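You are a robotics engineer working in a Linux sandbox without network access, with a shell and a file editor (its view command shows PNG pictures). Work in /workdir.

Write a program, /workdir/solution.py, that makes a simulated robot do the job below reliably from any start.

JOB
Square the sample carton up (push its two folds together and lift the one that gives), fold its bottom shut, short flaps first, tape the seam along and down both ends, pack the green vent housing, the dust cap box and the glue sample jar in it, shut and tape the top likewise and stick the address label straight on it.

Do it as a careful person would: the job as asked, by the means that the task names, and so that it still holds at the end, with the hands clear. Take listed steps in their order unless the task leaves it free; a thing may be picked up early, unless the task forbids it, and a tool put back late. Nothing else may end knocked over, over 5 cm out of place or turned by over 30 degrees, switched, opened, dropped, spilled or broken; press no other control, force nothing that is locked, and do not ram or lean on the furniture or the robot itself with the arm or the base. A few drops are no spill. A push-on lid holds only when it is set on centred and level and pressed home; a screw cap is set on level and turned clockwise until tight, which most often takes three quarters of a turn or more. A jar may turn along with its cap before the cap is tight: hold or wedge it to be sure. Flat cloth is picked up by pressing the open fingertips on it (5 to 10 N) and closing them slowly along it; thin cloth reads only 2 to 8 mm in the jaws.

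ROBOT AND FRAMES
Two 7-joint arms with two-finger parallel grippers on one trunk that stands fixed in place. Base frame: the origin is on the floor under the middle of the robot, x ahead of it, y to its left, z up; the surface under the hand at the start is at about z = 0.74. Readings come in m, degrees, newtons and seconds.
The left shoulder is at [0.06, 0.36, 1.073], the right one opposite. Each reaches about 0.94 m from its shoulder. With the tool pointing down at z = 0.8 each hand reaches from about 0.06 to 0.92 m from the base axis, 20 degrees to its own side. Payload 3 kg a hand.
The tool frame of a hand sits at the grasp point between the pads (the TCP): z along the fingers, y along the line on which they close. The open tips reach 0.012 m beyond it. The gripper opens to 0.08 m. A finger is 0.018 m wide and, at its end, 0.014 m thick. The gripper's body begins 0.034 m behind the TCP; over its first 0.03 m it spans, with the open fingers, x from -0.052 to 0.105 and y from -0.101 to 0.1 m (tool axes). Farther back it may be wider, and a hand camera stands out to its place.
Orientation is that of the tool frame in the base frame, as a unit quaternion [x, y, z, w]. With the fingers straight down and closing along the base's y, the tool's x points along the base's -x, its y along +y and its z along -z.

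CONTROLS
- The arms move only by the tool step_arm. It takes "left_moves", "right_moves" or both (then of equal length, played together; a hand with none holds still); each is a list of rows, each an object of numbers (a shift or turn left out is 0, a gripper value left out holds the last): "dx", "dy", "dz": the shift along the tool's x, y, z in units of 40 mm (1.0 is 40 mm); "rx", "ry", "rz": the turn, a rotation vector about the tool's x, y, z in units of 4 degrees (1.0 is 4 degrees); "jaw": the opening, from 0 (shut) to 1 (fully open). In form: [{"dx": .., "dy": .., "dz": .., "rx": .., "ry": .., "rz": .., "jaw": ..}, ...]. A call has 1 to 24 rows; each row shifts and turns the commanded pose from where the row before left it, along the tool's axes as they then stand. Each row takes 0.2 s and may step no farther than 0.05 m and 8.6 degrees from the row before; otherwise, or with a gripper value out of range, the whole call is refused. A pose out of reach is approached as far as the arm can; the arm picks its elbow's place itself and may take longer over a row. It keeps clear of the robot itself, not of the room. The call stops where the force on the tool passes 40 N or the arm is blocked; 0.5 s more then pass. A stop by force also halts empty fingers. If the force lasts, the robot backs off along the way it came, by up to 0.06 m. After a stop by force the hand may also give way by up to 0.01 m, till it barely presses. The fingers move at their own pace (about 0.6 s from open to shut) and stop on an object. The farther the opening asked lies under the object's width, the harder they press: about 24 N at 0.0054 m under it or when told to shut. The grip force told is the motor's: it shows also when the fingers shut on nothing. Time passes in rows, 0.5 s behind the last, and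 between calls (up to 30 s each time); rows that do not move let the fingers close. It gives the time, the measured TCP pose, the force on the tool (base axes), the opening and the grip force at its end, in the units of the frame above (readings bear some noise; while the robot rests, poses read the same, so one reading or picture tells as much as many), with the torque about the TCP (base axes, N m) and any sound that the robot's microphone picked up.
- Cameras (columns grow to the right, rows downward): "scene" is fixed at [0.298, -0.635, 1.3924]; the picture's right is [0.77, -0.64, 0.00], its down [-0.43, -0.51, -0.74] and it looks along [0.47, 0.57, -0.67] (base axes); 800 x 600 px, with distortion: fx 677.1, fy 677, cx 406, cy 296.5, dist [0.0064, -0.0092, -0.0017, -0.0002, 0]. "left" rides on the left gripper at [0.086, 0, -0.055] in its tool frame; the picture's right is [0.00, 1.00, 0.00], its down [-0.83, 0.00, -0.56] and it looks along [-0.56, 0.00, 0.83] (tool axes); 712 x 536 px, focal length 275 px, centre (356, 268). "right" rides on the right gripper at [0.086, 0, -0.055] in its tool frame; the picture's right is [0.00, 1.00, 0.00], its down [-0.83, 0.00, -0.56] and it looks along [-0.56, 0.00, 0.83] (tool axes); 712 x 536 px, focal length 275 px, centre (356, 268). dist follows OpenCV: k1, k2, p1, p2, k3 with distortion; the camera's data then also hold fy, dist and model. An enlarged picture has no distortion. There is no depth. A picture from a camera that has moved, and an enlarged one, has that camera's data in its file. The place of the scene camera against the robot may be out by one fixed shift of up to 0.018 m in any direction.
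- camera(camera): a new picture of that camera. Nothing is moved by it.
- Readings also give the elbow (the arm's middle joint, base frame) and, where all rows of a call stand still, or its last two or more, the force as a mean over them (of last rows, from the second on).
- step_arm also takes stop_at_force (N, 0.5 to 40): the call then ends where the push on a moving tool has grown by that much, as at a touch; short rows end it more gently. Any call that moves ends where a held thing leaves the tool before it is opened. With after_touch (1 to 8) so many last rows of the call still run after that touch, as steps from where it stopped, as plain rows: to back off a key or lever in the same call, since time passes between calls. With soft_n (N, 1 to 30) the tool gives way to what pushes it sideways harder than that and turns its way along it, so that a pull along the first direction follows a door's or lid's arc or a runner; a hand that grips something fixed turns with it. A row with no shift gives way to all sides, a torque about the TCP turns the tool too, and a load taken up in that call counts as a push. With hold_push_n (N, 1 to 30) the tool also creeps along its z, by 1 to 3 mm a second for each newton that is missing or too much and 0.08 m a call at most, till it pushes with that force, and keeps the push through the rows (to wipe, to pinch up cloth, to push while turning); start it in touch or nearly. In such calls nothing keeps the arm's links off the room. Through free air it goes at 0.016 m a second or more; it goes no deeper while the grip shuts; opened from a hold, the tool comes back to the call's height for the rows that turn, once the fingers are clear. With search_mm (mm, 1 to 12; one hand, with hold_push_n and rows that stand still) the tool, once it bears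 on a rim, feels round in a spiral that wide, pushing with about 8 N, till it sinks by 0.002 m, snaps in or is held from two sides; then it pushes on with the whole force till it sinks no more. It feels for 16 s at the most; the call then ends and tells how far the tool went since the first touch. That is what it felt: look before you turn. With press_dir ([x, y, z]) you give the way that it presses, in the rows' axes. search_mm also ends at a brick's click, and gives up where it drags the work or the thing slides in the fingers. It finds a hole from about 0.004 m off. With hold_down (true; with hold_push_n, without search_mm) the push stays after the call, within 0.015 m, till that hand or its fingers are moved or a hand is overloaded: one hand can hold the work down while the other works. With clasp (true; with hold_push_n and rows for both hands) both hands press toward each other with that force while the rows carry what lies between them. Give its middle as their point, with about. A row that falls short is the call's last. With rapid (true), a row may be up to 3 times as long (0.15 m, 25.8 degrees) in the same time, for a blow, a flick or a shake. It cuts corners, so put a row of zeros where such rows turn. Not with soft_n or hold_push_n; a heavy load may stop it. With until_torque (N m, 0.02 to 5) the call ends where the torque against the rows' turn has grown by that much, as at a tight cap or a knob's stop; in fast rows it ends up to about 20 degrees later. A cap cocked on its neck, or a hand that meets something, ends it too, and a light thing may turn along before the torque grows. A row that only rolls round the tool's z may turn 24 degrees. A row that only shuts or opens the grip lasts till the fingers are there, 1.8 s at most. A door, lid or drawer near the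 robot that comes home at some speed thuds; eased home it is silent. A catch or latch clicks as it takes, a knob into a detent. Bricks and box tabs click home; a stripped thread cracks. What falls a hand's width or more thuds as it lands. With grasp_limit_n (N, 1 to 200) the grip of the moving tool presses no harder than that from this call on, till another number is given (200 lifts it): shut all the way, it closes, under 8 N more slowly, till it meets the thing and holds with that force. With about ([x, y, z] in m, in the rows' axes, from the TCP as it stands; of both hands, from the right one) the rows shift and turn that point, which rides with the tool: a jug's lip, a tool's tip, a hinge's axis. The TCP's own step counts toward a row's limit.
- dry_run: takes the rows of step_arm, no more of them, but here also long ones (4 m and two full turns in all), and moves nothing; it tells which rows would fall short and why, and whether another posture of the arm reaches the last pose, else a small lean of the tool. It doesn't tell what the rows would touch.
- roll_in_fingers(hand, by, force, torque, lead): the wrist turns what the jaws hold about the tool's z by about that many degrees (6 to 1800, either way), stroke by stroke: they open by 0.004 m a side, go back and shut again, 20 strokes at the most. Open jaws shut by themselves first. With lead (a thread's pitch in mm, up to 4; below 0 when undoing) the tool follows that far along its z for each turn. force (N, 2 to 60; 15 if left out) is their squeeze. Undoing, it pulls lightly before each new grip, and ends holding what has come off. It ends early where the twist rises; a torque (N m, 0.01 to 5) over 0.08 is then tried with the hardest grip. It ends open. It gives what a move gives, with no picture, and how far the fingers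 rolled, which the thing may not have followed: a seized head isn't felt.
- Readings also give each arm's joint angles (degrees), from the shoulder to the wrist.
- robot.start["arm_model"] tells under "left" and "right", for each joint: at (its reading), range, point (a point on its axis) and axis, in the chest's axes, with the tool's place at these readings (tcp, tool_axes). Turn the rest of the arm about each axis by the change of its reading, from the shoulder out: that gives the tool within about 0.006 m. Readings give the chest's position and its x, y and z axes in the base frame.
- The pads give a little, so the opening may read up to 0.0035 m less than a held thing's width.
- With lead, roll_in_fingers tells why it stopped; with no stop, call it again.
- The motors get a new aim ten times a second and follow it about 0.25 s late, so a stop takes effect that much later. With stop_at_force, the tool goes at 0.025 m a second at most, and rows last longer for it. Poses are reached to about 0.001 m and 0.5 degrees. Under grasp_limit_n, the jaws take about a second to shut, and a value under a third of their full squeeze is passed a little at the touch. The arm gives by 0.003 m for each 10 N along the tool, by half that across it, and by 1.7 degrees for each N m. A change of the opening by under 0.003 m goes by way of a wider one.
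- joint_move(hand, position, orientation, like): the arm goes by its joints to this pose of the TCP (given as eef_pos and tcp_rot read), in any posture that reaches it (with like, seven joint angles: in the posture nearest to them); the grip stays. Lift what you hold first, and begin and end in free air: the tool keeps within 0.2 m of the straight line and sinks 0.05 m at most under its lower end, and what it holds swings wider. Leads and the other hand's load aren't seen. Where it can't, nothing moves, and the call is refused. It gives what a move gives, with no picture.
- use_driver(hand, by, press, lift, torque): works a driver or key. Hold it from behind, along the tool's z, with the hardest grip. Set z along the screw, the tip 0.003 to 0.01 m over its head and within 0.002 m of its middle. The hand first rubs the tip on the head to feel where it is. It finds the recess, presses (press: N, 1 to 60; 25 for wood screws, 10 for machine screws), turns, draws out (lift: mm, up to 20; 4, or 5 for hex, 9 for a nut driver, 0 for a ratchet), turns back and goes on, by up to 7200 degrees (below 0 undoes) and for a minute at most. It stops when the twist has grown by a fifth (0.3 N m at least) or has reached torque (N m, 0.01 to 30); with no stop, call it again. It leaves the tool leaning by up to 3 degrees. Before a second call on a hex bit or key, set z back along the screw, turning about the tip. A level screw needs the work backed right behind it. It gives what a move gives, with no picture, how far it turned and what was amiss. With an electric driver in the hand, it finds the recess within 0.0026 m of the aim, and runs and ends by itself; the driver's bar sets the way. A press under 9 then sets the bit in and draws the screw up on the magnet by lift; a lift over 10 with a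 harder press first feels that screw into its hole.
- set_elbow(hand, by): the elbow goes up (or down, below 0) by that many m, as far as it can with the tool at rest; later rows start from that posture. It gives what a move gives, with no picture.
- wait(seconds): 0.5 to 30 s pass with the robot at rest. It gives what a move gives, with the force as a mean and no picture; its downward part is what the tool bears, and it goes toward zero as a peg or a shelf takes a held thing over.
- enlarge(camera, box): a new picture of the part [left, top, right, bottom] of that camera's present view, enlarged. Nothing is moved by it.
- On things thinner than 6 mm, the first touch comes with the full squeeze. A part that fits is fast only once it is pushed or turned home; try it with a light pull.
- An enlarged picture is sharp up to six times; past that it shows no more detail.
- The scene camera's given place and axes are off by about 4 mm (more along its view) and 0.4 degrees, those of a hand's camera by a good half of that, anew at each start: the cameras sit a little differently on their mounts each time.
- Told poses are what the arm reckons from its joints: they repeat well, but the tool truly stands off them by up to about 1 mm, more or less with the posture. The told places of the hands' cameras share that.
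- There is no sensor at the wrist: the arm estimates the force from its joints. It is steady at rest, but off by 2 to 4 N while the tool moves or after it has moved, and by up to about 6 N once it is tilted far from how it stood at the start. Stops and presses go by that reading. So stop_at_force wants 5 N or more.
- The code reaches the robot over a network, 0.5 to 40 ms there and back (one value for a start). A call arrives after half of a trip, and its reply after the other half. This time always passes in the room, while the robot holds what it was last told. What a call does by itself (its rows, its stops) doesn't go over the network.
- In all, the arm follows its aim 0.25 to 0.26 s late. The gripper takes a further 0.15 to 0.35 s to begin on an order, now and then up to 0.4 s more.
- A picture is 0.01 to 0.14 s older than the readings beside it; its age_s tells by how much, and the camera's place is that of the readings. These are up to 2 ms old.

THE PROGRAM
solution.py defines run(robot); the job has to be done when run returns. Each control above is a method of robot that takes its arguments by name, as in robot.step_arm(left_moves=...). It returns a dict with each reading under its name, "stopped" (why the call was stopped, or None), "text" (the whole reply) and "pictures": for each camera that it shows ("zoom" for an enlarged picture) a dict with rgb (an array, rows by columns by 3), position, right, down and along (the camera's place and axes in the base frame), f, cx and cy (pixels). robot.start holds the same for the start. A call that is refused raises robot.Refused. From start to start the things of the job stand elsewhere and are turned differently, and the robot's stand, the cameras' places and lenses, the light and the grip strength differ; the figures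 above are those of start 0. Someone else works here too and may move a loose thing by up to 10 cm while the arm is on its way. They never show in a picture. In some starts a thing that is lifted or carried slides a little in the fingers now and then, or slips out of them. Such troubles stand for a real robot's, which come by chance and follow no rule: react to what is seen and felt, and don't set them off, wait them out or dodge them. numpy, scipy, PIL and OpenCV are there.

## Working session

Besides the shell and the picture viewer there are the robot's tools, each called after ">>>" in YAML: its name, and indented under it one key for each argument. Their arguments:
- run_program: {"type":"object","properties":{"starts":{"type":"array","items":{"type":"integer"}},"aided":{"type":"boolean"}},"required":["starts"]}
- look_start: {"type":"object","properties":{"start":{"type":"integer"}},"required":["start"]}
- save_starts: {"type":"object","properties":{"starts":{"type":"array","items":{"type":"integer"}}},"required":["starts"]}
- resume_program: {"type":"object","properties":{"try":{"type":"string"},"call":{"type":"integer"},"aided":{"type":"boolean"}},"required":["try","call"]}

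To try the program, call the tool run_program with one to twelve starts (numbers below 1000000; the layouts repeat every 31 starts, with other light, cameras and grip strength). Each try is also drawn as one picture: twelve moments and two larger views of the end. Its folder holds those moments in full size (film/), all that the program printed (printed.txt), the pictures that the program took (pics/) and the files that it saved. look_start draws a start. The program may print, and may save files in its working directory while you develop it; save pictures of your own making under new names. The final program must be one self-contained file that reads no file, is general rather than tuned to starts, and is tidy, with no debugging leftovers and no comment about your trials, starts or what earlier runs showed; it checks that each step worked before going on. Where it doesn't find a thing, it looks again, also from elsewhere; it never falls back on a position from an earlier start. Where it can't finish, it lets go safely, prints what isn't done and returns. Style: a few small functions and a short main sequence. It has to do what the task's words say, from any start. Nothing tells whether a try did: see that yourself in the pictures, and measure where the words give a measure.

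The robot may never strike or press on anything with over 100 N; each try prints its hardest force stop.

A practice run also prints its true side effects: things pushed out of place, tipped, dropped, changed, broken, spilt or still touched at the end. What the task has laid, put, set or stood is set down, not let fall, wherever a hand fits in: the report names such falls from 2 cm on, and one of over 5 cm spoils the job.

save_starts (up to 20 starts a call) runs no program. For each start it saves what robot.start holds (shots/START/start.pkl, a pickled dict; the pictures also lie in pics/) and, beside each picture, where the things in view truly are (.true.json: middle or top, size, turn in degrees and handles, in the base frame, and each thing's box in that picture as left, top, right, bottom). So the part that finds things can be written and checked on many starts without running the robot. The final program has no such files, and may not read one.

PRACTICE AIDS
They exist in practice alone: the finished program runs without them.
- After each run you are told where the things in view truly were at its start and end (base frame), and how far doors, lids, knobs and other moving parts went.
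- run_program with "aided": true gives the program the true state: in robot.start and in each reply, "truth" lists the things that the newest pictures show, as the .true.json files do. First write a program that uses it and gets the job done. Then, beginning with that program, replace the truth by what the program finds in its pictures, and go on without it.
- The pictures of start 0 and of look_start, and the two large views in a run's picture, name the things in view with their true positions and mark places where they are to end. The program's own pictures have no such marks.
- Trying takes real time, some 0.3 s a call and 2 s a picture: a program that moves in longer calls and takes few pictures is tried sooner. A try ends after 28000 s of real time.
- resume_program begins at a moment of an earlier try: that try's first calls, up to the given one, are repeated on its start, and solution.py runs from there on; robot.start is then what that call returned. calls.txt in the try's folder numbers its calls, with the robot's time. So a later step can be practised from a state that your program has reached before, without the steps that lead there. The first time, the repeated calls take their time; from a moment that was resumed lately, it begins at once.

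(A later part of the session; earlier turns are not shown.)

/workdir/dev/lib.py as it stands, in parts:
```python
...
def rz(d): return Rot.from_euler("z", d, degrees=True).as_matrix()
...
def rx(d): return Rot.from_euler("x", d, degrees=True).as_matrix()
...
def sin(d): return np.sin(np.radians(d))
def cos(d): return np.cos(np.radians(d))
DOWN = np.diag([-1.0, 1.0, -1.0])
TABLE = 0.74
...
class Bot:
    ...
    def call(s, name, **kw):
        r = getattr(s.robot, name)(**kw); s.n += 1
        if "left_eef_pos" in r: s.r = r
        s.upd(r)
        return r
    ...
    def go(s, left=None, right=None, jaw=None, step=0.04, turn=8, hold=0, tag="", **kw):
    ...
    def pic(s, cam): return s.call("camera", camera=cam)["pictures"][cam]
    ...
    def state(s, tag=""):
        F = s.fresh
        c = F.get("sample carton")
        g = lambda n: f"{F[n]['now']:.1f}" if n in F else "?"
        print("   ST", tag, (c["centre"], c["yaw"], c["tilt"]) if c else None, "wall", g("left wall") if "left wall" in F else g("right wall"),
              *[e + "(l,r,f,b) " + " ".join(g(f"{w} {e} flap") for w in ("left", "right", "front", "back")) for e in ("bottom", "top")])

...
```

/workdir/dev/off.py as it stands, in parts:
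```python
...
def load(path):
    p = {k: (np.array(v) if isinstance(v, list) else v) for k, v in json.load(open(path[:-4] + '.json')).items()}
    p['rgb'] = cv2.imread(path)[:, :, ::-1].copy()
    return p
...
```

```bash
cd /workdir && ls dev runs v && cat dev/off.py dev/kin.py dev/mont.py && cat shots/0/pics/*scene.true.json | head -150
```

```text
dev:
e1.py
e2.py
kin.py
lib.py
lib0.py
mont.py
off.py
sq.py
tail.py

runs:
003_start4
004_start4
005_start21
006_start21
007_start21
008_start21
009_start21
010_start21
011_start17
012_start17

v:
b.jpg
m.jpg
m2.jpg
sheet0.jpg
sheet1.jpg
import json, numpy as np, cv2, sys
exec(open('/workdir/dev/lib.py').read())
def load(path):
    p = {k: (np.array(v) if isinstance(v, list) else v) for k, v in json.load(open(path[:-4] + '.json')).items()}
    p['rgb'] = cv2.imread(path)[:, :, ::-1].copy()
    return p
def ortho(pic, M, x0, x1, y0, y1, res):
    xs = np.arange(x0, x1, res); ys = np.arange(y1, y0, -res)
    X, Y = np.meshgrid(xs, ys)
    P = np.stack([X, Y, 0 * X], -1).reshape(-1, 3) @ M[:3, :3].T + M[:3, 3]
    uv = proj(pic, P).reshape(*X.shape, 2).astype(np.float32) - .5
    return cv2.remap(pic['rgb'], uv[..., 0], uv[..., 1], cv2.INTER_LINEAR)
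def grid(im, x0, x1, y0, y1, res, g):
    for x in np.arange(np.ceil(x0 / g) * g, x1, g):
        u = int(round((x - x0) / res)); cv2.putText(im, f'{x*1000:.0f}', (u - 10, 12), 0, .35, (0, 255, 255))
        for y in np.arange(np.ceil(y0 / g) * g, y1, g):
            v = int(round((y1 - y) / res)); cv2.circle(im, (u, v), 1, (0, 255, 255), -1); cv2.putText(im, f'{y*1000:.0f}', (0, v + 3), 0, .35, (0, 255, 255))
    return im
def save(p, im): cv2.imwrite(p, np.ascontiguousarray(im[:, :, ::-1]))
def ray(pic, u, v):
    d = pic['along'] + pic['right'] * (u - pic['cx']) / pic['f'] + pic['down'] * (v - pic['cy']) / pic['f']
    return d / np.linalg.norm(d)
def tri(obs):
    A = np.zeros((3, 3)); b = np.zeros(3)
    for pic, u, v in obs:
        d = ray(pic, u, v); Q = np.eye(3) - np.outer(d, d); A += Q; b += Q @ pic['position']
    return np.linalg.solve(A, b)
exec(open('/workdir/dev/kin.py').read())
# offline Panda kinematics in the robot's joint readings
import numpy as np
LO = np.radians([-164, -99, -164, 6, -164, -33, -209]); HI = np.radians([164, 99, 164, 174, 164, 179, 119])
DH = [(0, 0, 0), (0, 0, -1), (0, .316, 1), (.0825, 0, 1), (-.0825, .384, -1), (0, 0, 1), (.088, 0, 1)]
MIR = np.diag([1., -1, 1, 1])
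def frames(q, h):
    s = [q[0], q[1], q[2], -q[3], q[4], np.pi - q[5], q[6]]
    M = np.eye(4); M[:3, 3] = (.06, -.36, 1.073); out = []
    for (a, d, al), t in zip(DH, s):
        c, n = np.cos(t), np.sin(t); ca = 1 - abs(al)
        M = M @ np.array([[c, -n, 0, a], [n * ca, c * ca, -al, -al * d], [n * al, c * al, ca, ca * d], [0, 0, 0, 1]])
        out.append(M)
    out.append(M @ np.array([[-1., 0, 0, 0], [0, -1, 0, 0], [0, 0, 1, .207], [0, 0, 0, 1]]))
    return out if h == "right" else [MIR @ F @ MIR for F in out]
SG = np.array([1, 1, 1, -1, 1, -1, 1])
def ik(M, q, h, it=30, null=0.05):
    if h == "left": M = MIR @ M @ MIR
    q = np.array(q, float); lo = LO.copy(); lo[3] = np.radians(20)
    for k in range(it):
        F = frames(q, "right"); E = F[-1]
        Z = np.array([f[:3, 2] for f in F[:7]]) * SG[:, None]; O = np.array([f[:3, 3] for f in F[:7]])
        J = np.vstack([np.cross(Z, E[:3, 3] - O).T, Z.T * .3])
        e = np.r_[M[:3, 3] - E[:3, 3], .3 * Rot.from_matrix(M[:3, :3] @ E[:3, :3].T).as_rotvec()]
        Ji = J.T @ np.linalg.inv(J @ J.T + 2e-4 * np.eye(6))
        u = (2 * q - lo - HI) / (HI - lo)
        dq = Ji @ e
        if k < it - 3:
            n = np.linalg.svd(J)[2][-1]; dq = dq - n * np.clip(n @ (u ** 5 * 3 + .15 * u), -1, 1) * null
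        dq *= min(1, .3 / (abs(dq).max() + 1e-9))
        q = np.clip(q + dq, lo, HI)
    return q, np.linalg.norm(e)
HOME = np.radians([5, 20, 3, 110, 0, 50, 0])
def track(path, h, q=HOME, show=True, names=None):
    A = frames(q, h)[-1]; worst = 0; marg = 999
    for i, B in enumerate(path):
        n = int(max(1, dist(A, B) / .04, ang(A, B) / 10)); w = 0; m = 999
        for k in range(n):
            q, e = ik(blend(A, B, (k + 1) / n), q, h, 8); w = max(w, e)
            lo = LO.copy(); lo[3] = np.radians(27); m = min(m, np.degrees(np.minimum(q - lo, HI - q).min()))
        A = B; worst = max(worst, w); marg = min(marg, m)
        if show:
            F = frames(q, h)
            print(names[i] if names else i, f"err {w*1000:.0f} marg {m:.0f}", np.degrees(q).round().astype(int), "elbow", F[3][:3, 3].round(2), "wrist", F[5][:3, 3].round(2))
    return q, worst, marg
import sys
from PIL import Image, ImageDraw
# usage: mont.py out cols width files...  (suffix :r rotates by 180)
out, cols, W = sys.argv[1], int(sys.argv[2]), int(sys.argv[3])
fs = sys.argv[4:]
H = W * 3 // 4
im = Image.new('RGB', (W * cols, H * ((len(fs) + cols - 1) // cols)))
for i, f in enumerate(fs):
    rot = f.endswith(':r')
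    a = Image.open(f[:-2] if rot else f).convert('RGB')
    if rot: a = a.rotate(180)
    k = min(W / a.width, H / a.height)
    a = a.resize((int(a.width * k), int(a.height * k)), Image.LANCZOS)
    ImageDraw.Draw(a).text((3, 3), f.split('/')[-1], fill=(0, 255, 255))
    im.paste(a, ((i % cols) * W, (i // cols) * H))
im.save(out, quality=90)
{"time_s": 0.0, "things": [{"name": "sample carton", "centre": [0.687, -0.116, 0.742], "size": [0.24, 0.101, 0.004], "yaw": -81.0, "tilt": 0, "foot_top_z": [0.74, 0.743]}, {"name": "green vent housing", "centre": [0.735, 0.186, 0.755], "size": [0.11, 0.054, 0.03], "yaw": 8.0, "tilt": 0, "foot_top_z": [0.74, 0.77], "box": [254, 178, 327, 230]}, {"name": "sample carton inside", "top": [0.643, -0.123, 0.823], "size": [0.228, 0.148], "yaw": -81.0}, {"name": "dust cap box", "centre": [0.666, 0.298, 0.758], "size": [0.09, 0.05, 0.036], "yaw": 162.0, "tilt": 0, "foot_top_z": [0.74, 0.776], "box": [187, 164, 251, 208]}, {"name": "glue sample jar", "centre": [0.674, 0.067, 0.762], "size": [0.047, 0.047, 0.045], "yaw": 147.0, "tilt": 0, "foot_top_z": [0.74, 0.785], "box": [280, 226, 314, 269]}, {"name": "address label", "centre": [0.888, 0.16, 0.815], "size": [0.076, 0.114, 0.0], "yaw": -78.0, "tilt": 0, "foot_top_z": [0.814, 0.816], "box": [334, 126, 413, 166]}, {"name": "sample carton back wall", "centre": [0.711, -0.274, 0.751], "moves": "turns", "axis": [-0.99, -0.16, 0.0], "pivot": [0.73, -0.393, 0.749], "now": 178.0, "shut_open": [90.0, 0.0], "box": [377, 309, 587, 459]}, {"name": "sample carton back bottom flap", "centre": [0.621, -0.288, 0.751], "handles": [[0.595, -0.332, 0.751]], "moves": "turns", "axis": [0.16, -0.99, 0.0], "pivot": [0.661, -0.282, 0.751], "now": 0.0, "shut_open": [90.0, 0.0], "box": [333, 352, 536, 507]}, {"name":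 "sample carton right wall", "centre": [0.718, -0.314, 0.745], "moves": "turns", "axis": [-0.99, -0.16, 0.0], "pivot": [0.705, -0.235, 0.743], "now": 2.0, "shut_open": [90.0, 0.0], "box": [540, 408, 585, 459]}, {"name": "sample carton right bottom flap", "centre": [0.631, -0.328, 0.745], "handles": [[0.595, -0.307, 0.744]], "moves": "turns", "axis": [-0.16, 0.99, -0.03], "pivot": [0.672, -0.321, 0.745], "now": -0.0, "shut_open": [90.0, 0.0], "box": [386, 430, 537, 507]}, {"name": "sample carton front bottom flap", "centre": [0.596, -0.131, 0.742], "handles": [[0.559, -0.097, 0.742]], "moves": "turns", "axis": [-0.16, 0.99, 0.0], "pivot": [0.637, -0.124, 0.742], "now": 0.0, "shut_open": [90.0, 0.0], "box": [250, 330, 381, 429]}, {"name": "sample carton left wall", "centre": [0.68, -0.077, 0.748], "moves": "turns", "axis": [-0.99, -0.16, 0.0], "pivot": [0.693, -0.156, 0.749], "now": 2.0, "shut_open": [90.0, 0.0], "box": [296, 264, 427, 350]}, {"name": "sample carton back top flap", "centre": [0.802, -0.26, 0.751], "handles": [[0.834, -0.255, 0.751]], "moves": "turns", "axis": [-0.16, 0.99, 0.0], "pivot": [0.762, -0.266, 0.751], "now": 0.0, "shut_open": [90.0, 0.0], "box": [432, 281, 619, 401]}, {"name": "sample carton left bottom flap", "centre": [0.594, -0.09, 0.748], "handles": [[0.566, -0.121, 0.749]], "moves": "turns", "axis": [0.16, -0.99, 0.03], "pivot": [0.634, -0.084, 0.748], "now": 0.0, "shut_open": [90.0, 0.0], "box": [251, 297, 378, 386]}, {"name": "sample carton right top flap", "centre": [0.804, -0.3, 0.745], "handles": [[0.836, -0.295, 0.745]], "moves": "turns", "axis": [0.16, -0.99, 0.03], "pivot": [0.764, -0.307, 0.745], "now": -0.0, "shut_open": [90.0, 0.0], "box": [586, 367, 616, 401]}, {"name": "sample carton front top flap", "centre": [0.777, -0.102, 0.742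], "handles": [[0.809, -0.097, 0.742]], "moves": "turns", "axis": [0.16, -0.99, 0.0], "pivot": [0.737, -0.108, 0.742], "now": 0.0, "shut_open": [90.0, 0.0], "box": [429, 283, 464, 310]}]}
```

View /workdir/start0/pics/000_scene.png

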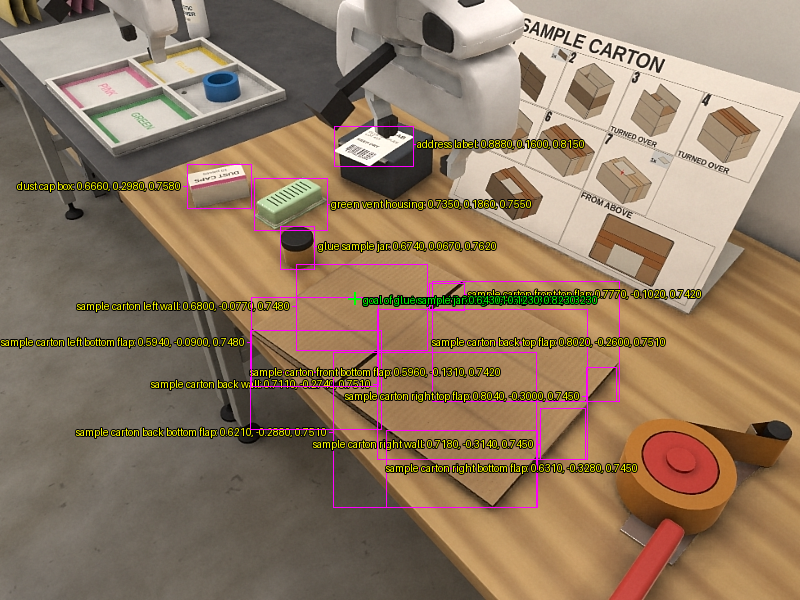

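```bash
cd /workdir && cat dev/e1.py && echo ------- && cat dev/e2.py && ./pr 200 | tail -60; ls runs/012_start17 runs/011_start17/pics
```

```text
def run(robot):
    b = Bot(robot); b.show = lambda *a: None
    b.pic("scene")
    for tl, tr, zr in ((0, 0, .001), (3, 0, .001), (6, 0, .001), (9, 0, .001), (3, -3, .001), (6, -3, .001), (6, -7, .001), (0, -4, .001), (6, 6, .007), (-3, 0, .001)):
        C = cframe(b)
        b.go(left=lstop(C, tl, .135, .04), right=rside(C, -.292, .04, tr), jaw=.05)
        b.go(left=lstop(C, tl, .135, -.002), right=rside(C, -.292, zr, tr), step=.008)
        b.go(left=lstop(C, tl, .117, -.002), right=rside(C, -.277, zr, tr), step=.004)
        b.go(right=rside(C, -.277, zr + .007, tr))
        out = []
        for d in np.arange(.004, .0181, .002):
            b.go(left=lstop(C, tl, .12 - d, -.002), right=rside(C, -.28 + d, zr + .007, tr), hold=2)
            out.append((round(d * 1000), round(-b.force("right")[1]), b.T["left wall"]["now"]))
            if out[-1][2] > 2.5: break
        print(tl, tr, zr, out[-2:], b.T["sample carton"]["centre"])
        b.go(left=lstop(C, tl, .135, -.002), right=rside(C, -.292, zr, tr), step=.008)
        b.go(left=lstop(C, tl, .135, .04), right=rside(C, -.292, .04, tr))
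        print("  released", b.T["left wall"]["now"])
        if b.T["left wall"]["now"] > 2.05:
            b.go(right=[rside(C, -.2, .04, 0), rside(C, -.2, .009, 0)], step=.02)
            b.go(right=rside(C, -.2, .04, 0)); print("  flattened", b.T["left wall"]["now"])
-------

def run(robot):
    b = Bot(robot)
    g = lambda x, z, a: gun_at([x, -.28, z], a) @ H
    b.go(right=[g(.64, .80, a) for a in (-30, -20, -10, 0)])
    last = 0
    for phi, x0, x1 in ((0, .68, .62), (0, .62, .68), (-38, .66, .62), (60, .74, .68), (60, .68, .74)):
        b.go(right=[g(x0, .80, a) for a in np.linspace(last, phi, 8)] + [g(x0, .77, phi)]); last = phi
        b.go(right=g(x0, .757, phi), step=.003, hold=8, tag="press")
        b.go(right=g(x1, .757, phi), step=.005, tag="drag"); print(b.r["right_moment"])
        b.go(right=g(x1, .772, phi), step=.005, tag="lift")
        b.zoom("left", [(x0 + x1) / 2, -.28, .765], .07)
        b.go(right=g(x1, .80, phi))
runs/012_start17
0 0 0.001 [(10, 21, 2.0), (12, 26, 4.7)] [0.684, -0.22, 0.742]
 released 2.0
3 0 0.001 [(10, 20, 2.0), (12, 24, 5.0)] [0.685, -0.221, 0.742]
 released 2.0
Traceback (most recent call last):
 File "solution.py", line 182, in run
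 try: _run(robot)
 ~~~~^^^^^^^
 File "solution.py", line 165, in run
 b.go(left=lstop(C, tl, .117, -.002), right=rside(C, -.277, zr, tr), step=.004)
 ~~~~^^^^^^^^^^^^^^^^^^^^^^^^^^^^^^^^^^^^^^^^^^^^^^^^^^^^^^^^^^^^^^^^^^^^^^^^^^
 File "solution.py", line 77, in go
 if r["stopped"] and "as was asked" not in r["stopped"]: raise RuntimeError(r["stopped"])
 ^^^^^^^^^^^^^^^^^^^^^^^^^^^^^^^^
RuntimeError: stopped in row 5 (left hand): the force on the tool passed its limit at 40 N (the readings are from after the stop); the commanded pose is now the measured one
runs/011_start17/pics:
000_left.json
000_left.png
000_right.json
000_right.png
000_scene.json
000_scene.png
007_scene.json
007_scene.png

runs/012_start17:
calls.txt
film
film.png
pics
printed.txt
solution.py
```

```bash
cd /workdir && for d in runs/00[3-8]*; do echo == $d; sed -n '/^def run/,/^_run/p' $d/solution.py | head -40; done | cut -c1-200 | head -150
```

```text
== runs/003_start4
def run(robot):
    b = B(robot)
    T = {t["name"]: t for t in robot.start["truth"]}
    print(T.keys())
    r = b.go("right", [0.75, -0.2, 1.1], ry(-30) @ DOWN)
    print(r["text"]); print(r.keys())
    robot.camera(camera="right")
    robot.enlarge(camera="scene", box=[480, 0, 800, 240])
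    robot.enlarge(camera="scene", box=[480, 140, 800, 380])
    r = b.go("right", [0.72, -0.6, 1.0], ry(30) @ DOWN)
    r = robot.camera(camera="right")
    print(r["truth"])
    T.update({t["name"]: t for t in r["truth"]})
    g = np.array(T["red tape gun"]["centre"])
    b.go("right", [g[0]+0.03, g[1], 0.86], ry(30) @ DOWN)
    robot.camera(camera="right")
    robot.enlarge(camera="right", box=[206, 50, 506, 350])
    b.go("right", [g[0]+0.0, g[1]+0.1, 0.86], rz(-70) @ DOWN)
    robot.camera(camera="right")
    b.go("right", [g[0]+0.0, g[1]-0.1, 0.86], rz(70) @ DOWN)
    robot.camera(camera="right")
    b.go("right", [0.6, -0.4, 1.0], DOWN)
    l = np.array(T["address label"]["centre"])
    b.go("left", [l[0] - 0.12, l[1], 0.87], DOWN)
    r = robot.camera(camera="left")
    print(r["truth"])
    b.go("left", [l[0] - 0.1, l[1] + 0.12, 0.85], rz(-60) @ ry(-20) @ DOWN)
    robot.camera(camera="left")
== runs/004_start4
def run(robot):
    b = B(robot)
    r = b.go("right", [0.85, -0.2, 1.1], ry(-30) @ DOWN)
    zoom(robot, "right", [1.08, -0.26, 0.9], 0.25)
    zoom(robot, "right", [1.1, -0.15, 0.95], 0.12)
    zoom(robot, "right", [1.1, -0.36, 0.95], 0.12)
    zoom(robot, "right", [1.03, -0.26, 0.8], 0.2)
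    n = [0.89, -0.635, 0.77]
    b.go("right", [0.8, -0.5, 0.95], rz(-70) @ DOWN)
    b.go("right", [0.88, -0.62, 0.84], rz(-80) @ ry(-10) @ DOWN)
    zoom(robot, "right", n, 0.07)
    b.go("right", [0.87, -0.63, 0.84], rz(0) @ DOWN)
    zoom(robot, "right", n, 0.07)
    b.go("right", [0.87, -0.63, 0.84], rz(90) @ DOWN)
    zoom(robot, "right", n, 0.07)
    b.go("right", [0.85, -0.63, 0.84], rz(170) @ DOWN)
    zoom(robot, "right", n, 0.07)
    b.go("right", [0.81, -0.63, 0.84], rz(180) @ DOWN)
    zoom(robot, "right", n, 0.07)
== runs/005_start21
def run(robot):
    b = Bot(robot)
    c = b.T["sample carton"]
    C = T([c["centre"][0], c["centre"][1], TABLE], rz(c["yaw"] + 90))
    RL = rx(-40) @ rz(-90) @ DOWN
    RR = rz(90) @ DOWN
    def tip(p, R): return C @ T(p, R) @ T([0, 0, -0.012])
    b.go(left=tip([0, .135, .1], RL), right=tip([0, -.305, .1], RR), jaw=0.05)
    b.pic("left"); b.pic("right")
    b.go(left=tip([0, .135, .02], RL), right=tip([0, -.305, .012], RR))
    b.go(left=tip([0, .135, -.005], RL), stop_at_force=6, step=0.002, tag="touch")
    b.go(left=b.cmd["left"], hold=2, tag="still")
    b.go(left=tip([0, .135, .008], RL))
    b.go(right=tip([0, -.305, -.003], RR), step=0.003, tag="press")
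    b.go(right=b.cmd["right"], hold=2, tag="still")
    b.go(right=b.cmd["right"], hold=2, tag="still")
    b.go(right=tip([0, -.305, .002], RR))
    b.go(left=tip([0, .124, .008], RL), right=tip([0, -.293, .002], RR), step=0.005)
    b.pic("left"); b.pic("right")
    b.go(right=tip([0, -.275, .002], RR), stop_at_force=6, step=0.002, tag="touch")
    b.state()
    y0 = (inv(C) @ b.cmd["right"])[1, 3]
    print("y0", y0)
    def arc(a):
        k = min(1, (a - 2) / 25)
        return tip([0, y0 + .16 - .16 * cos(a) + 0.002, .002 + .16 * (sin(a) - sin(2)) - 0.008 * k], RR)
    b.go(right=[arc(a) for a in np.arange(3, 20, 1.5)], tag="arc")
    b.pic("scene"); b.state()
    b.go(right=[arc(a) for a in np.arange(20, 61, 4)], tag="arc")
    b.state("nopic")
    b.pic("scene"); b.state()
    b.go(right=[arc(a) for a in np.arange(60, 91, 5)], tag="arc")
    b.pic("scene"); b.state()
    b.go(right=[arc(a) for a in np.arange(90, 49, -5)], tag="back")
    b.pic("scene"); b.state()
    b.go(right=[arc(a) for a in np.arange(50, 111, 5)], tag="arc")
    b.pic("scene"); b.state()
    b.go(right=[arc(a) for a in np.arange(110, 59, -5)], tag="back")
    b.pic("scene"); b.state()
    b.call("wait", seconds=10)
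== runs/006_start21
def run(robot):
    b = Bot(robot)
    c = b.T["sample carton"]
    C = T([c["centre"][0], c["centre"][1], TABLE], rz(c["yaw"] + 90))
    RL = rz(-90) @ DOWN
    RR = rz(90) @ DOWN
    def tip(p, R): return C @ T(p, R) @ T([0, 0, -0.012])
    b.go(left=tip([0, .135, .1], RL), right=tip([0, -.305, .1], RR), jaw=0.05)
    b.go(left=tip([0, .135, .02], RL), right=tip([0, -.305, .02], RR))
    b.go(left=tip([0, .135, -.001], RL), right=tip([0, -.305, .001], RR), step=0.005)
    b.go(right=tip([0, -.275, .001], RR), stop_at_force=6, step=0.002, tag="touch")
    b.state()
    b.pic("left"); b.pic("right"); b.pic("scene")
    y0 = (inv(C) @ b.cmd["right"])[1, 3]
    print("y0", y0)
    for d in (1, 2, 3, 4, 5):
        b.go(right=tip([0, y0 + d * .001, .001], RR), hold=2, tag="push"); b.state()
    for d in (3, 6, 10, 15, 20):
        b.go(right=tip([0, y0 + .005, .001 + d * .001], RR), hold=2, tag="lift"); b.state()
    def arc(a):
        k = min(1, (a - 2) / 25)
        return tip([0, y0 + .16 - .16 * cos(a) + 0.003, .002 + .16 * (sin(a) - sin(2)) - 0.004 * k], RR)
    if b.T["left wall"]["now"] < 4: return
    b.go(right=[arc(a) for a in np.arange(10, 20, 1.5)], tag="arc"); b.state()
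    b.go(right=[arc(a) for a in np.arange(20, 41, 4)], tag="arc"); b.state()
    b.go(right=[arc(a) for a in np.arange(40, 61, 4)], tag="arc"); b.state()
    b.pic("scene"); b.state()
    b.go(right=[arc(a) for a in np.arange(60, 76, 5)], tag="arc"); b.state()
    b.go(right=[arc(a) for a in np.arange(75, 29, -5)], tag="back"); b.state()
    b.call("wait", seconds=10)
    b.pic("scene"); b.state()

_run = run
def run(robot):
    try: _run(robot)
    except Exception:
        import traceback; print(traceback.format_exc())
    print(" " * 3200)
== runs/007_start21
def run(robot):
    b = Bot(robot)
    c = b.T["sample carton"]
    C = T([c["centre"][0], c["centre"][1], TABLE], rz(c["yaw"] + 90))
    RL = rz(-90) @ DOWN
    RR = rz(90) @ DOWN
    def tip(p, R): return C @ T(p, R) @ T([0, 0, -0.012])
    b.go(left=tip([0, .135, .1], RL), right=tip([0, -.305, .1], RR), jaw=0.05)
    b.go(left=tip([0, .135, .02], RL), right=tip([0, -.305, .02], RR))
    b.go(left=tip([0, .135, -.001], RL), right=tip([0, -.305, .001], RR), step=0.005)
    b.go(right=tip([0, -.275, .001], RR), stop_at_force=6, step=0.002, tag="touch")
    b.state()
    b.pic("left"); b.pic("right"); b.pic("scene")
    y0 = (inv(C) @ b.cmd["right"])[1, 3]
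    print("y0", y0)
    b.go(right=tip([0, y0 + .005, .001], RR), tag="push")
    b.go(right=tip([0, y0 + .005, .008], RR), tag="lift")
    for d in (8, 11, 14, 17, 20, 23, 26):
        b.go(right=tip([0, y0 + d * .001, .008], RR), hold=2, tag="push"); b.state()
        if b.T["left wall"]["now"] > 2.5: break
```

```bash
cd /workdir && cut -c1-200 runs/007_start21/printed.txt | grep -v '^ *$' | tail -45; python3 - <<'E'
import json,glob
for s in range(31):
    T={}
    for f in glob.glob(f'shots/{s}/pics/*.true.json'):
        for t in json.load(open(f))['things']: T[t['name']]=t
    print(s, *[f"{n.split()[-1][:5]} {T[n]['centre'][0]:.2f},{T[n]['centre'][1]:+.2f},{T[n]['yaw']:+.0f} |" if n in T else n.split()[-1][:5]+' ? |' for n in ('sample carton','green vent housing','dust cap box','glue sample jar','address label','red tape gun')])
E
```

```text
#1 3s  l [ 0.7139 -0.0355  0.853 ] e[-0.5 -0.5  1. ] a0.4 F[-0.2, 0.5, 0.6] o0.05 q[20, 56, 18, 66, -16, 60, -53]
#1 3s  r [ 0.707  -0.4748  0.8529] e[0.3 0.2 0.9] a0.4 F[1.3, 0.8, 0.5] o0.05 q[-12, 35, 3, 102, -2, 43, -98]
#2 4s  l [ 0.7145 -0.0355  0.7725] e[ 0.1 -0.5  0.5] a0.2 F[-0.8, 0.9, -0.3] o0.05 q[21, 64, 16, 63, -18, 54, -52]
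#2 4s  r [ 0.7073 -0.4751  0.7727] e[ 0.6 -0.1  0.7] a0.3 F[2.3, 1.2, -1.2] o0.05 q[-12, 44, 2, 100, -3, 36, -97]
#3 6s  l [ 0.7143 -0.0349  0.7523] e[-0.1  0.1  1.3] a0.2 F[-0.4, -0.7, 1.4] o0.05 q[21, 67, 16, 62, -18, 53, -53]
#3 6s  r [ 0.7067 -0.4747  0.7541] e[0.  0.3 1.1] a0.3 F[2.5, 0.1, -1.8] o0.05 q[-12, 46, 2, 100, -4, 34, -97]
#4 9s touch r [ 0.7073 -0.4505  0.7534] e[ 0.1 -5.5  0.4] a0.3 F[1.3, 1.3, -0.1] o0.05 q[-10, 46, 3, 100, -4, 34, -95] stopped in row 15 (right hand): the force on the tool changed by as much as was a
   ST  ([0.711, -0.162, 0.742], -91.0, 0) wall 2.0 bottom(l,r,f,b) 0.0 -0.0 ? 0.0 top(l,r,f,b) 0.0 -0.0 0.0 0.0
y0 -0.2805393048016229
#8 10s push r [ 0.7071 -0.4489  0.7534] e[-0.1 -3.4  0.4] a0.2 F[2.3, -6.0, -1.5] o0.05 q[-11, 46, 3, 101, -4, 34, -95]
#9 11s lift r [ 0.7067 -0.4484  0.7602] e[-0.5 -2.9  0.2] a0.2 F[0.0, -5.7, -1.7] o0.05 q[-11, 45, 3, 101, -4, 34, -94]
#10 12s push r [ 0.7069 -0.4474  0.76  ] e[-0.3 -4.9  0. ] a0.2 F[0.4, -7.5, -1.0] o0.05 q[-11, 45, 3, 101, -4, 34, -94]
   ST  ([0.711, -0.159, 0.744], -91.0, 1) wall 2.0 bottom(l,r,f,b) 0.0 -0.0 0.0 0.0 top(l,r,f,b) 0.0 -0.0 0.0 0.0
#11 13s push r [ 0.7071 -0.4461  0.7598] e[-0.2 -6.6 -0.2] a0.2 F[-0.4, -11.2, -1.9] o0.05 q[-10, 45, 3, 101, -4, 34, -94]
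   ST  ([0.712, -0.158, 0.744], -91.0, 1) wall 2.0 bottom(l,r,f,b) 0.0 -0.0 0.0 0.0 top(l,r,f,b) 0.0 -0.0 -0.0 0.0
#12 14s push r [ 0.7071 -0.445   0.7598] e[-0.2 -8.5 -0.2] a0.3 F[0.3, -15.6, -0.6] o0.05 q[-10, 45, 3, 101, -4, 34, -94]
   ST  ([0.712, -0.157, 0.744], -91.0, 1) wall 2.0 bottom(l,r,f,b) 0.0 -0.0 0.0 0.0 top(l,r,f,b) 0.0 -0.0 -0.0 0.0
#13 15s push r [ 0.707  -0.4434  0.7601] e[-0.4 -9.9  0.1] a0.3 F[2.9, -16.2, -1.6] o0.05 q[-10, 45, 3, 101, -4, 34, -94]
   ST  ([0.712, -0.155, 0.744], -91.0, 1) wall 2.0 bottom(l,r,f,b) 0.0 -0.0 0.0 0.0 top(l,r,f,b) 0.0 -0.0 -0.0 0.0
#14 16s push r [ 0.7066 -0.4421  0.7609] e[ -0.9 -11.6   0.9] a0.5 F[2.0, -20.3, -1.6] o0.05 q[-10, 45, 3, 101, -4, 34, -93]
   ST  ([0.712, -0.154, 0.742], -91.0, 0) wall 4.7 bottom(l,r,f,b) 0.0 -0.0 0.1 0.0 top(l,r,f,b) 0.0 -0.0 -0.0 0.0
#15 17s lift r [ 0.7065 -0.4417  0.7651] e[ -1.  -11.2   1.1] a0.5 F[0.7, -19.6, -0.2] o0.05 q[-10, 44, 3, 102, -4, 34, -93]
   ST  ([0.712, -0.154, 0.742], -91.0, 0) wall 6.1 bottom(l,r,f,b) 0.0 -0.0 0.1 0.0 top(l,r,f,b) 0.0 -0.0 -0.0 0.0
#16 18s lift r [ 0.7067 -0.4411  0.7687] e[ -0.8 -10.6   0.7] a0.5 F[0.4, -17.5, -0.6] o0.05 q[-10, 44, 3, 102, -4, 35, -93]
   ST  ([0.712, -0.154, 0.742], -91.0, 0) wall 7.5 bottom(l,r,f,b) 0.0 -0.0 0.1 0.0 top(l,r,f,b) 0.0 -0.0 -0.0 0.0
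#17 20s lift r [ 0.7063 -0.4408  0.7728] e[ -1.2 -10.3   0.8] a0.5 F[1.1, -17.2, 0.8] o0.05 q[-10, 43, 3, 102, -4, 35, -93]
   ST  ([0.712, -0.154, 0.742], -91.0, 0) wall 9.0 bottom(l,r,f,b) 0.0 -0.0 0.1 0.0 top(l,r,f,b) 0.0 -0.0 -0.0 0.0
#18 21s lift r [ 0.7068 -0.44    0.778 ] e[-0.7 -9.5  1. ] a0.5 F[1.8, -16.1, 2.4] o0.05 q[-10, 42, 3, 102, -4, 35, -93]
   ST  ([0.712, -0.154, 0.742], -91.0, 0) wall 10.9 bottom(l,r,f,b) 0.0 -0.0 0.1 0.0 top(l,r,f,b) 0.0 -0.0 -0.0 0.0
#19 22s lift r [ 0.7068 -0.4394  0.7832] e[-0.7 -8.9  1.2] a0.4 F[1.0, -14.0, 0.1] o0.05 q[-10, 42, 3, 102, -4, 36, -93]
   ST  ([0.712, -0.154, 0.742], -91.0, 0) wall 12.7 bottom(l,r,f,b) 0.0 -0.0 0.1 0.0 top(l,r,f,b) 0.0 -0.0 -0.0 0.0
#20 23s arc r [ 0.7069 -0.4372  0.7985] e[-0.6 -6.7  0.7] a0.4 F[2.9, -11.4, 1.1] o0.05 q[-10, 40, 4, 103, -4, 37, -93]
   ST  ([0.712, -0.156, 0.742], -91.0, 0) wall 18.3 bottom(l,r,f,b) 0.0 -0.0 0.1 0.0 top(l,r,f,b) 0.0 -0.0 -0.0 0.0
#21 25s arc r [ 0.7078 -0.4145  0.8496] e[-0.  -4.4  2.3] a0.4 F[1.5, -8.5, 3.5] o0.05 q[-9, 34, 4, 105, -4, 41, -91]
   ST  ([0.712, -0.16, 0.742], -91.0, 0) wall 39.3 bottom(l,r,f,b) 0.0 -0.0 0.2 0.0 top(l,r,f,b) 0.0 -0.0 -0.0 0.0
#22 27s arc r [ 0.7084 -0.3773  0.8853] e[-0.2 -9.8  2.3] a0.6 F[2.4, -16.9, 5.0] o0.05 q[-6, 30, 5, 105, -4, 45, -88]
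   ST  ([0.712, -0.162, 0.742], -91.0, 0) wall 58.2 bottom(l,r,f,b) 0.0 -0.0 0.2 0.0 top(l,r,f,b) 0.0 -0.0 0.1 0.0
   ST  ([0.712, -0.162, 0.742], -91.0, 0) wall 58.2 bottom(l,r,f,b) 0.0 -0.0 0.2 0.0 top(l,r,f,b) 0.0 -0.0 0.1 0.0
#24 28s arc r [ 0.7101 -0.3404  0.9066] e[  0.9 -11.5   7.6] a1.2 F[0.2, -19.0, 12.2] o0.05 q[-4, 28, 6, 104, -4, 47, -84]
   ST  ([0.716, -0.175, 0.742], -92.0, 0) wall 77.8 bottom(l,r,f,b) 0.0 -0.0 0.2 0.0 top(l,r,f,b) 0.0 -0.0 0.1 0.0
#25 31s back r [ 0.7068 -0.4273  0.8245] e[-0.7 -1.2  0.1] a0.5 F[0.3, -2.0, -0.1] o0.05 q[-10, 37, 5, 104, -4, 39, -93]
   ST  ([0.712, -0.163, 0.742], -91.0, 0) wall 33.3 bottom(l,r,f,b) 0.0 -0.0 0.2 0.0 top(l,r,f,b) 0.0 -0.0 0.1 0.0
   ST  ([0.712, -0.163, 0.742], -91.0, 0) wall 33.3 bottom(l,r,f,b) 0.0 -0.0 0.2 0.0 top(l,r,f,b) 0.0 -0.0 0.1 0.0
0 carto 0.69,-0.12,-81 | housi 0.73,+0.19,+8 | box 0.67,+0.30,+162 | jar 0.67,+0.07,+147 | label 0.89,+0.16,-78 | gun ? |
1 carto 0.69,-0.22,-98 | housi 0.61,-0.01,+123 | box 0.69,+0.14,-78 | jar 0.74,-0.04,+81 | label 0.89,+0.07,-102 | gun ? |
2 carto 0.68,-0.23,-64 | housi 0.60,+0.02,+62 | box 0.69,+0.14,+8 | jar 0.71,-0.00,+80 | label 0.89,-0.01,-57 | gun ? |
3 carto 0.67,-0.22,-83 | housi 0.76,-0.02,-141 | box 0.73,+0.16,-107 | jar 0.61,+0.22,+107 | label 0.92,+0.06,-96 | gun ? |
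4 carto 0.73,-0.19,-90 | housi 0.62,+0.16,+58 | box 0.76,+0.19,-18 | jar 0.72,-0.03,-55 | label 0.86,+0.06,-90 | gun ? |
5 carto 0.68,-0.16,-91 | housi 0.62,+0.23,-77 | box 0.63,+0.07,-125 | jar 0.74,+0.01,+121 | label 0.87,+0.18,-101 | gun ? |
6 carto 0.73,-0.19,-90 | housi 0.61,+0.17,-53 | box 0.62,+0.05,+28 | jar 0.73,+0.12,-151 | label 0.86,+0.06,-90 | gun ? |
7 carto 0.66,-0.17,-80 | housi 0.62,+0.04,-82 | box 0.70,+0.15,+12 | jar 0.75,+0.03,+27 | label 0.91,+0.11,-121 | gun ? |
8 carto 0.71,-0.16,-74 | housi 0.63,+0.03,-174 | box 0.64,+0.22,+141 | jar 0.78,+0.03,+28 | label 0.77,+0.18,-101 | gun ? |
9 carto 0.74,-0.20,-78 | housi 0.62,+0.17,-152 | box 0.82,+0.27,+66 | jar 0.63,+0.04,+71 | label 0.82,+0.04,-80 | gun ? |
10 carto 0.73,-0.14,-90 | housi 0.60,+0.07,+50 | box 0.66,+0.22,-145 | jar 0.76,+0.13,+84 | label 0.86,+0.11,-90 | gun ? |
11 carto 0.73,-0.29,-90 | housi 0.74,-0.11,+19 | box 0.76,+0.01,-79 | jar 0.62,+0.07,-156 | label 0.86,-0.04,-90 | gun ? |
12 carto ? | housi 0.62,+0.03,+47 | box 0.70,-0.08,+6 | jar 0.80,+0.13,+37 | label 0.86,+0.01,-90 | gun ? |
13 carto 0.73,-0.29,-90 | housi 0.60,-0.13,+168 | box 0.76,+0.01,-143 | jar 0.71,-0.13,+180 | label 0.86,-0.04,-90 | gun ? |
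14 carto 0.66,-0.09,-83 | housi 0.68,+0.12,+88 | box 0.74,+0.26,-112 | jar 0.63,+0.30,+67 | label 0.86,+0.20,-66 | gun 0.81,-0.51,+13 |
15 carto 0.71,-0.24,-76 | housi 0.61,+0.01,-51 | box 0.74,-0.02,-156 | jar 0.69,+0.25,+154 | label 0.89,-0.01,-117 | gun ? |
16 carto 0.71,-0.34,-78 | housi 0.67,-0.03,-16 | box 0.63,+0.08,-161 | jar 0.67,-0.13,+110 | label 0.88,-0.04,-81 | gun ? |
17 carto 0.69,-0.20,-98 | housi 0.57,+0.08,-88 | box 0.68,+0.14,-1 | jar 0.89,-0.11,-27 | label 0.89,+0.08,-110 | gun ? |
18 carto 0.73,-0.19,-90 | housi 0.61,+0.06,-87 | box 0.74,+0.21,-90 | jar 0.69,+0.09,+73 | label 0.86,+0.06,-90 | gun ? |
19 carto 0.73,-0.24,-90 | housi 0.61,-0.05,+126 | box 0.74,+0.07,-106 | jar 0.73,-0.07,+154 | label 0.86,+0.01,-90 | gun ? |
20 carto 0.69,-0.20,-56 | housi 0.63,+0.04,-83 | box 0.78,+0.23,-166 | jar 0.71,+0.02,-12 | label 0.79,+0.05,-91 | gun 0.80,-0.59,-7 |
21 carto 0.71,-0.17,-91 | housi 0.70,+0.12,+65 | box 0.86,+0.21,-101 | jar 0.59,+0.03,+15 | label 0.88,+0.08,-88 | gun ? |
22 carto 0.73,-0.19,-80 | housi 0.65,+0.02,+78 | box 0.75,+0.16,-110 | jar 0.75,+0.00,+24 | label 0.88,+0.12,-90 | gun ? |
23 carto 0.72,-0.20,-84 | housi 0.63,+0.10,-67 | box 0.75,+0.25,-112 | jar 0.75,-0.01,-90 | label 0.89,+0.09,-98 | gun ? |
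24 carto 0.73,-0.19,-90 | housi 0.59,+0.09,-78 | box 0.68,+0.15,+88 | jar 0.71,-0.04,+175 | label 0.86,+0.06,-90 | gun ? |
25 carto 0.73,-0.19,-90 | housi 0.71,+0.03,+146 | box 0.63,+0.18,+64 | jar 0.73,+0.12,-124 | label 0.86,+0.06,-90 | gun ? |
26 carto 0.67,-0.24,-80 | housi 0.62,+0.03,+141 | box 0.75,-0.04,-104 | jar 0.80,+0.19,+162 | label 0.85,+0.07,-115 | gun ? |
27 carto 0.73,-0.14,-76 | housi 0.62,+0.23,-23 | box 0.79,+0.25,-162 | jar 0.74,+0.10,-59 | label 0.87,+0.12,-95 | gun ? |
28 carto 0.73,-0.12,-114 | housi 0.59,+0.18,-65 | box 0.77,+0.23,-130 | jar 0.73,+0.09,+31 | label 0.89,+0.18,-89 | gun ? |
29 carto 0.73,-0.19,-90 | housi 0.60,+0.03,-121 | box 0.73,+0.18,+125 | jar 0.61,+0.16,-89 | label 0.86,+0.06,-90 | gun ? |
30 carto 0.72,-0.23,-75 | housi 0.60,+0.04,+101 | box 0.62,+0.17,-31 | jar 0.64,-0.06,+84 | label 0.89,+0.10,-79 | gun ? |
```

```bash
cd /workdir && cat > dev/sq.py <<'E'

def cframe(b):
    c = b.T["sample carton"]
    return T([c["centre"][0], c["centre"][1], TABLE], rz(c["yaw"] + 90))

def drag(b, C, C1):
    at = lambda C, z: C @ T([0, -.11, z + .012], DOWN)
    b.go(right=at(C, .06), jaw=.08)
    b.go(right=at(C, .018), step=.02)
    b.go(right=at(C, .007), step=.004, hold=1, tag="press")
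    b.go(right=at(C1, .007), step=.008, turn=2, tag="drag"); b.state()
    b.go(right=at(C1, .06))

def lstop(C, t, y=.1205, z=.001):
    return C @ T([0, y, z + .018 * sin(t)], rx(-t) @ rz(-90) @ DOWN) @ T([.009, 0, -.012])
def rside(C, y, z, t=0):
    return C @ T([0, y, z], rx(t) @ rz(90) @ DOWN) @ T([.009, 0, -.012])
def rpad(C, y, z, t):
    return C @ T([0, y, z], rx(t) @ DOWN) @ T([0, .04, -.012])
def rtop(C, a, dz, t):
    return C @ T([0, -.12 - .16 * cos(a) + .078, .006 + .16 * sin(a) + dz], rx(t) @ DOWN) @ T([0, -.04, -.012])

def stage1(b, C):
    b.go(left=lstop(C, 0, .135, .08), right=rside(C, -.292, .08), jaw=.05)
    b.go(left=lstop(C, 0, .135, .015), right=rside(C, -.292, .015))
    b.go(left=lstop(C, 0, .135, -.001), right=rside(C, -.292, .001), step=.006)
    b.go(left=lstop(C, 0, .117, -.001), right=rside(C, -.277, .001), step=.004, tag="touch")
    b.go(right=rside(C, -.277, .008))
    b.go(left=lstop(C, 0, .107, -.001), right=rside(C, -.267, .008), step=.003, hold=2, tag="push"); b.state()
    def both(a):
        over = np.interp(a, [5, 12, 25, 50, 90], [.013, .009, .005, .003, .002])
        return (lstop(C, np.interp(a, [20, 65], [0, 34]), .12 + .003 * sin(a) - over, np.interp(a, [20, 65], [-.001, .001])),
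                rside(C, -.12 - .16 * cos(a) - .003 * sin(a) + over, .16 * sin(a) - np.interp(a, [5, 25], [.004, .008])))
    for aa in (np.arange(6, 21, 2), np.arange(20, 61, 4), np.arange(60, 85, 4), np.arange(80, 49, -5), np.arange(50, 34, -5), np.arange(35, 19, -5)):
        L, R = zip(*[both(a) for a in aa])
        b.go(left=L, right=R, tag="arc"); b.state()
    b.go(right=[rside(C, -.29, .06), rside(C, -.29, .16)]); b.state()
E
cat > dev/e1.py <<'E'

def run(robot):
    b = Bot(robot)
    b.pic("scene")
    C1 = T([.68, -.21, TABLE])
    drag(b, cframe(b), C1)
    C = cframe(b)
    stage1(b, C)
    b.pic("scene")
    def both(a):
        over = np.interp(a, [5, 12, 25, 50, 90], [.012, .009, .003, .003, .002])
        return (lstop(C, np.interp(a, [20, 65], [0, 34]), .12 + .003 * sin(a) - over, np.interp(a, [20, 65], [-.001, .001])),
                rpad(C, -.12 - .16 * cos(a) - .003 * sin(a) + .001 + over, .16 * sin(a) - .004, np.interp(a, [60, 86], [14, 8])))
    a0 = b.T["left wall"]["now"]
    b.go(right=rpad(C, -.29, .16, 14), jaw=.08)
    b.go(right=[T([0, -.012, .03]) @ both(a0)[1], T([0, -.012, 0]) @ both(a0)[1]])
    for aa in (np.arange(a0, 60, 4), np.arange(62, 87, 4)):
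        L, R = zip(*[both(a) for a in aa])
        b.go(left=L, right=R, tag="arc"); b.state()
    b.go(right=rtop(C, 86, -.005, 4), step=.003, turn=1, hold=1, tag="top"); b.state()
    b.pic("scene")
    b.go(left=[lstop(C, 34, .15, .04), lstop(C, 20, .3, .2)]); b.state()
    for a1 in (100, 115, 130):
        b.go(right=[rtop(C, a, -.005, 4) for a in np.linspace(a1 - 12, a1, 5)], hold=2, tag="over"); b.state()
    b.pic("scene")
    for a1 in (118, 106, 94):
        b.go(right=[rtop(C, a, -.002, 4) for a in np.linspace(a1 + 9, a1, 4)], hold=2, tag="back"); b.state()
    b.go(right=[rtop(C, 94, .003, 6), T([0, -.05, 0]) @ rtop(C, 94, .003, 6), T([0, -.05, .1]) @ rtop(C, 94, .003, 6)], step=.01); b.state()
    b.call("wait", seconds=10); b.state()
    b.pic("scene")
E
./mk dev/sq.py dev/e1.py
```

```text
(no output)
```

>>> run_program:
  starts: [17]
  aided: true

```text
start 17: the program ran to its end; ended at 67 s after 37 calls; force stops 0; side effects: none; picture: runs/013_start17/film.png
truly, at the start (base frame, m): sample carton middle [0.687, -0.195, 0.742], turned -98.0 degrees; green vent housing middle [0.57, 0.078, 0.755], turned -88.0 degrees; sample carton inside top [0.643, -0.189, 0.823], turned -98.0 degrees; dust cap box middle [0.677, 0.145, 0.758], turned -1.0 degrees; glue sample jar middle [0.888, -0.111, 0.762], turned -27.0 degrees; address label middle [0.89, 0.084, 0.815], turned -110.0 degrees; sample carton back bottom flap middle [0.574, -0.341, 0.751], turned to 0.0 degrees (shut 90.0, open 0.0); sample carton right bottom flap middle [0.573, -0.381, 0.745], turned to -0.0 degrees (shut 90.0, open 0.0); sample carton back wall middle [0.665, -0.353, 0.751], turned to 178.0 degrees (shut 90.0, open 0.0); sample carton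 right wall middle [0.659, -0.393, 0.745], turned to 2.0 degrees (shut 90.0, open 0.0); sample carton front bottom flap middle [0.597, -0.182, 0.742], turned to 0.0 degrees (shut 90.0, open 0.0); sample carton left bottom flap middle [0.606, -0.143, 0.748], turned to 0.0 degrees (shut 90.0, open 0.0); sample carton back top flap middle [0.755, -0.366, 0.751], turned to 0.0 degrees (shut 90.0, open 0.0); sample carton right top flap middle [0.746, -0.405, 0.745], turned to -0.0 degrees (shut 90.0, open 0.0); sample carton left wall middle [0.693, -0.155, 0.748], turned to 2.0 degrees (shut 90.0, open 0.0); sample carton front top flap middle [0.778, -0.208, 0.742], turned to 0.0 degrees (shut 90.0, open 0.0)
truly, at the end (base frame, m): sample carton middle [0.682, -0.207, 0.742], turned -90.0 degrees; green vent housing middle [0.57, 0.078, 0.755], turned -88.0 degrees; sample carton inside top [0.637, -0.207, 0.823], turned -90.0 degrees; dust cap box middle [0.677, 0.145, 0.758], turned -1.0 degrees; glue sample jar middle [0.888, -0.111, 0.762], turned -27.0 degrees; address label middle [0.89, 0.084, 0.815], turned -110.0 degrees; sample carton back wall middle [0.682, -0.255, 0.898], turned to 107.7 degrees (shut 90.0, open 0.0); sample carton back bottom flap middle [0.59, -0.255, 0.898], turned to 0.0 degrees (shut 90.0, open 0.0); sample carton back top flap middle [0.773, -0.255, 0.898], turned to 0.0 degrees (shut 90.0, open 0.0); sample carton right wall middle [0.681, -0.353, 0.819], turned to 72.3 degrees (shut 90.0, open 0.0); sample carton right bottom flap middle [0.594, -0.353, 0.819], turned to -0.0 degrees (shut 90.0, open 0.0); sample carton right top flap middle [0.769, -0.353, 0.819], turned to -0.0 degrees (shut 90.0, open 0.0); sample carton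 left wall middle [0.682, -0.109, 0.821], turned to 72.3 degrees (shut 90.0, open 0.0); sample carton left bottom flap middle [0.594, -0.109, 0.821], turned to 0.0 degrees (shut 90.0, open 0.0); sample carton left top flap middle [0.769, -0.109, 0.821], turned to 0.0 degrees (shut 90.0, open 0.0); label feeder middle [0.914, 0.075, 0.777], turned -110.0 degrees
truly, parts that move: sample carton back bottom flap turns from 90 (shut) to 0 (open) degrees: 0 at the start, 0 to 0 on the way, 0 at the end; sample carton right bottom flap turns from 90 (shut) to 0 (open) degrees: -0 at the start, -0 to -0 on the way, -0 at the end; sample carton back wall turns from 90 (shut) to 0 (open) degrees: 178 at the start, 47.3 to 178 on the way, 107.7 at the end; sample carton right wall turns from 90 (shut) to 0 (open) degrees: 2 at the start, 2 to 132.7 on the way, 72.3 at the end; sample carton front bottom flap turns from 90 (shut) to 0 (open) degrees: 0 at the start, 0 to 0.1 on the way, 0.1 at the end; sample carton left bottom flap turns from 90 (shut) to 0 (open) degrees: 0 at the start, 0 to 0 on the way, 0 at the end; sample carton back top flap turns from 90 (shut) to 0 (open) degrees: 0 at the start, 0 to 0 on the way, 0 at the end; sample carton right top flap turns from 90 (shut) to 0 (open) degrees: -0 at the start, -0 to -0 on the way, -0 at the end
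```

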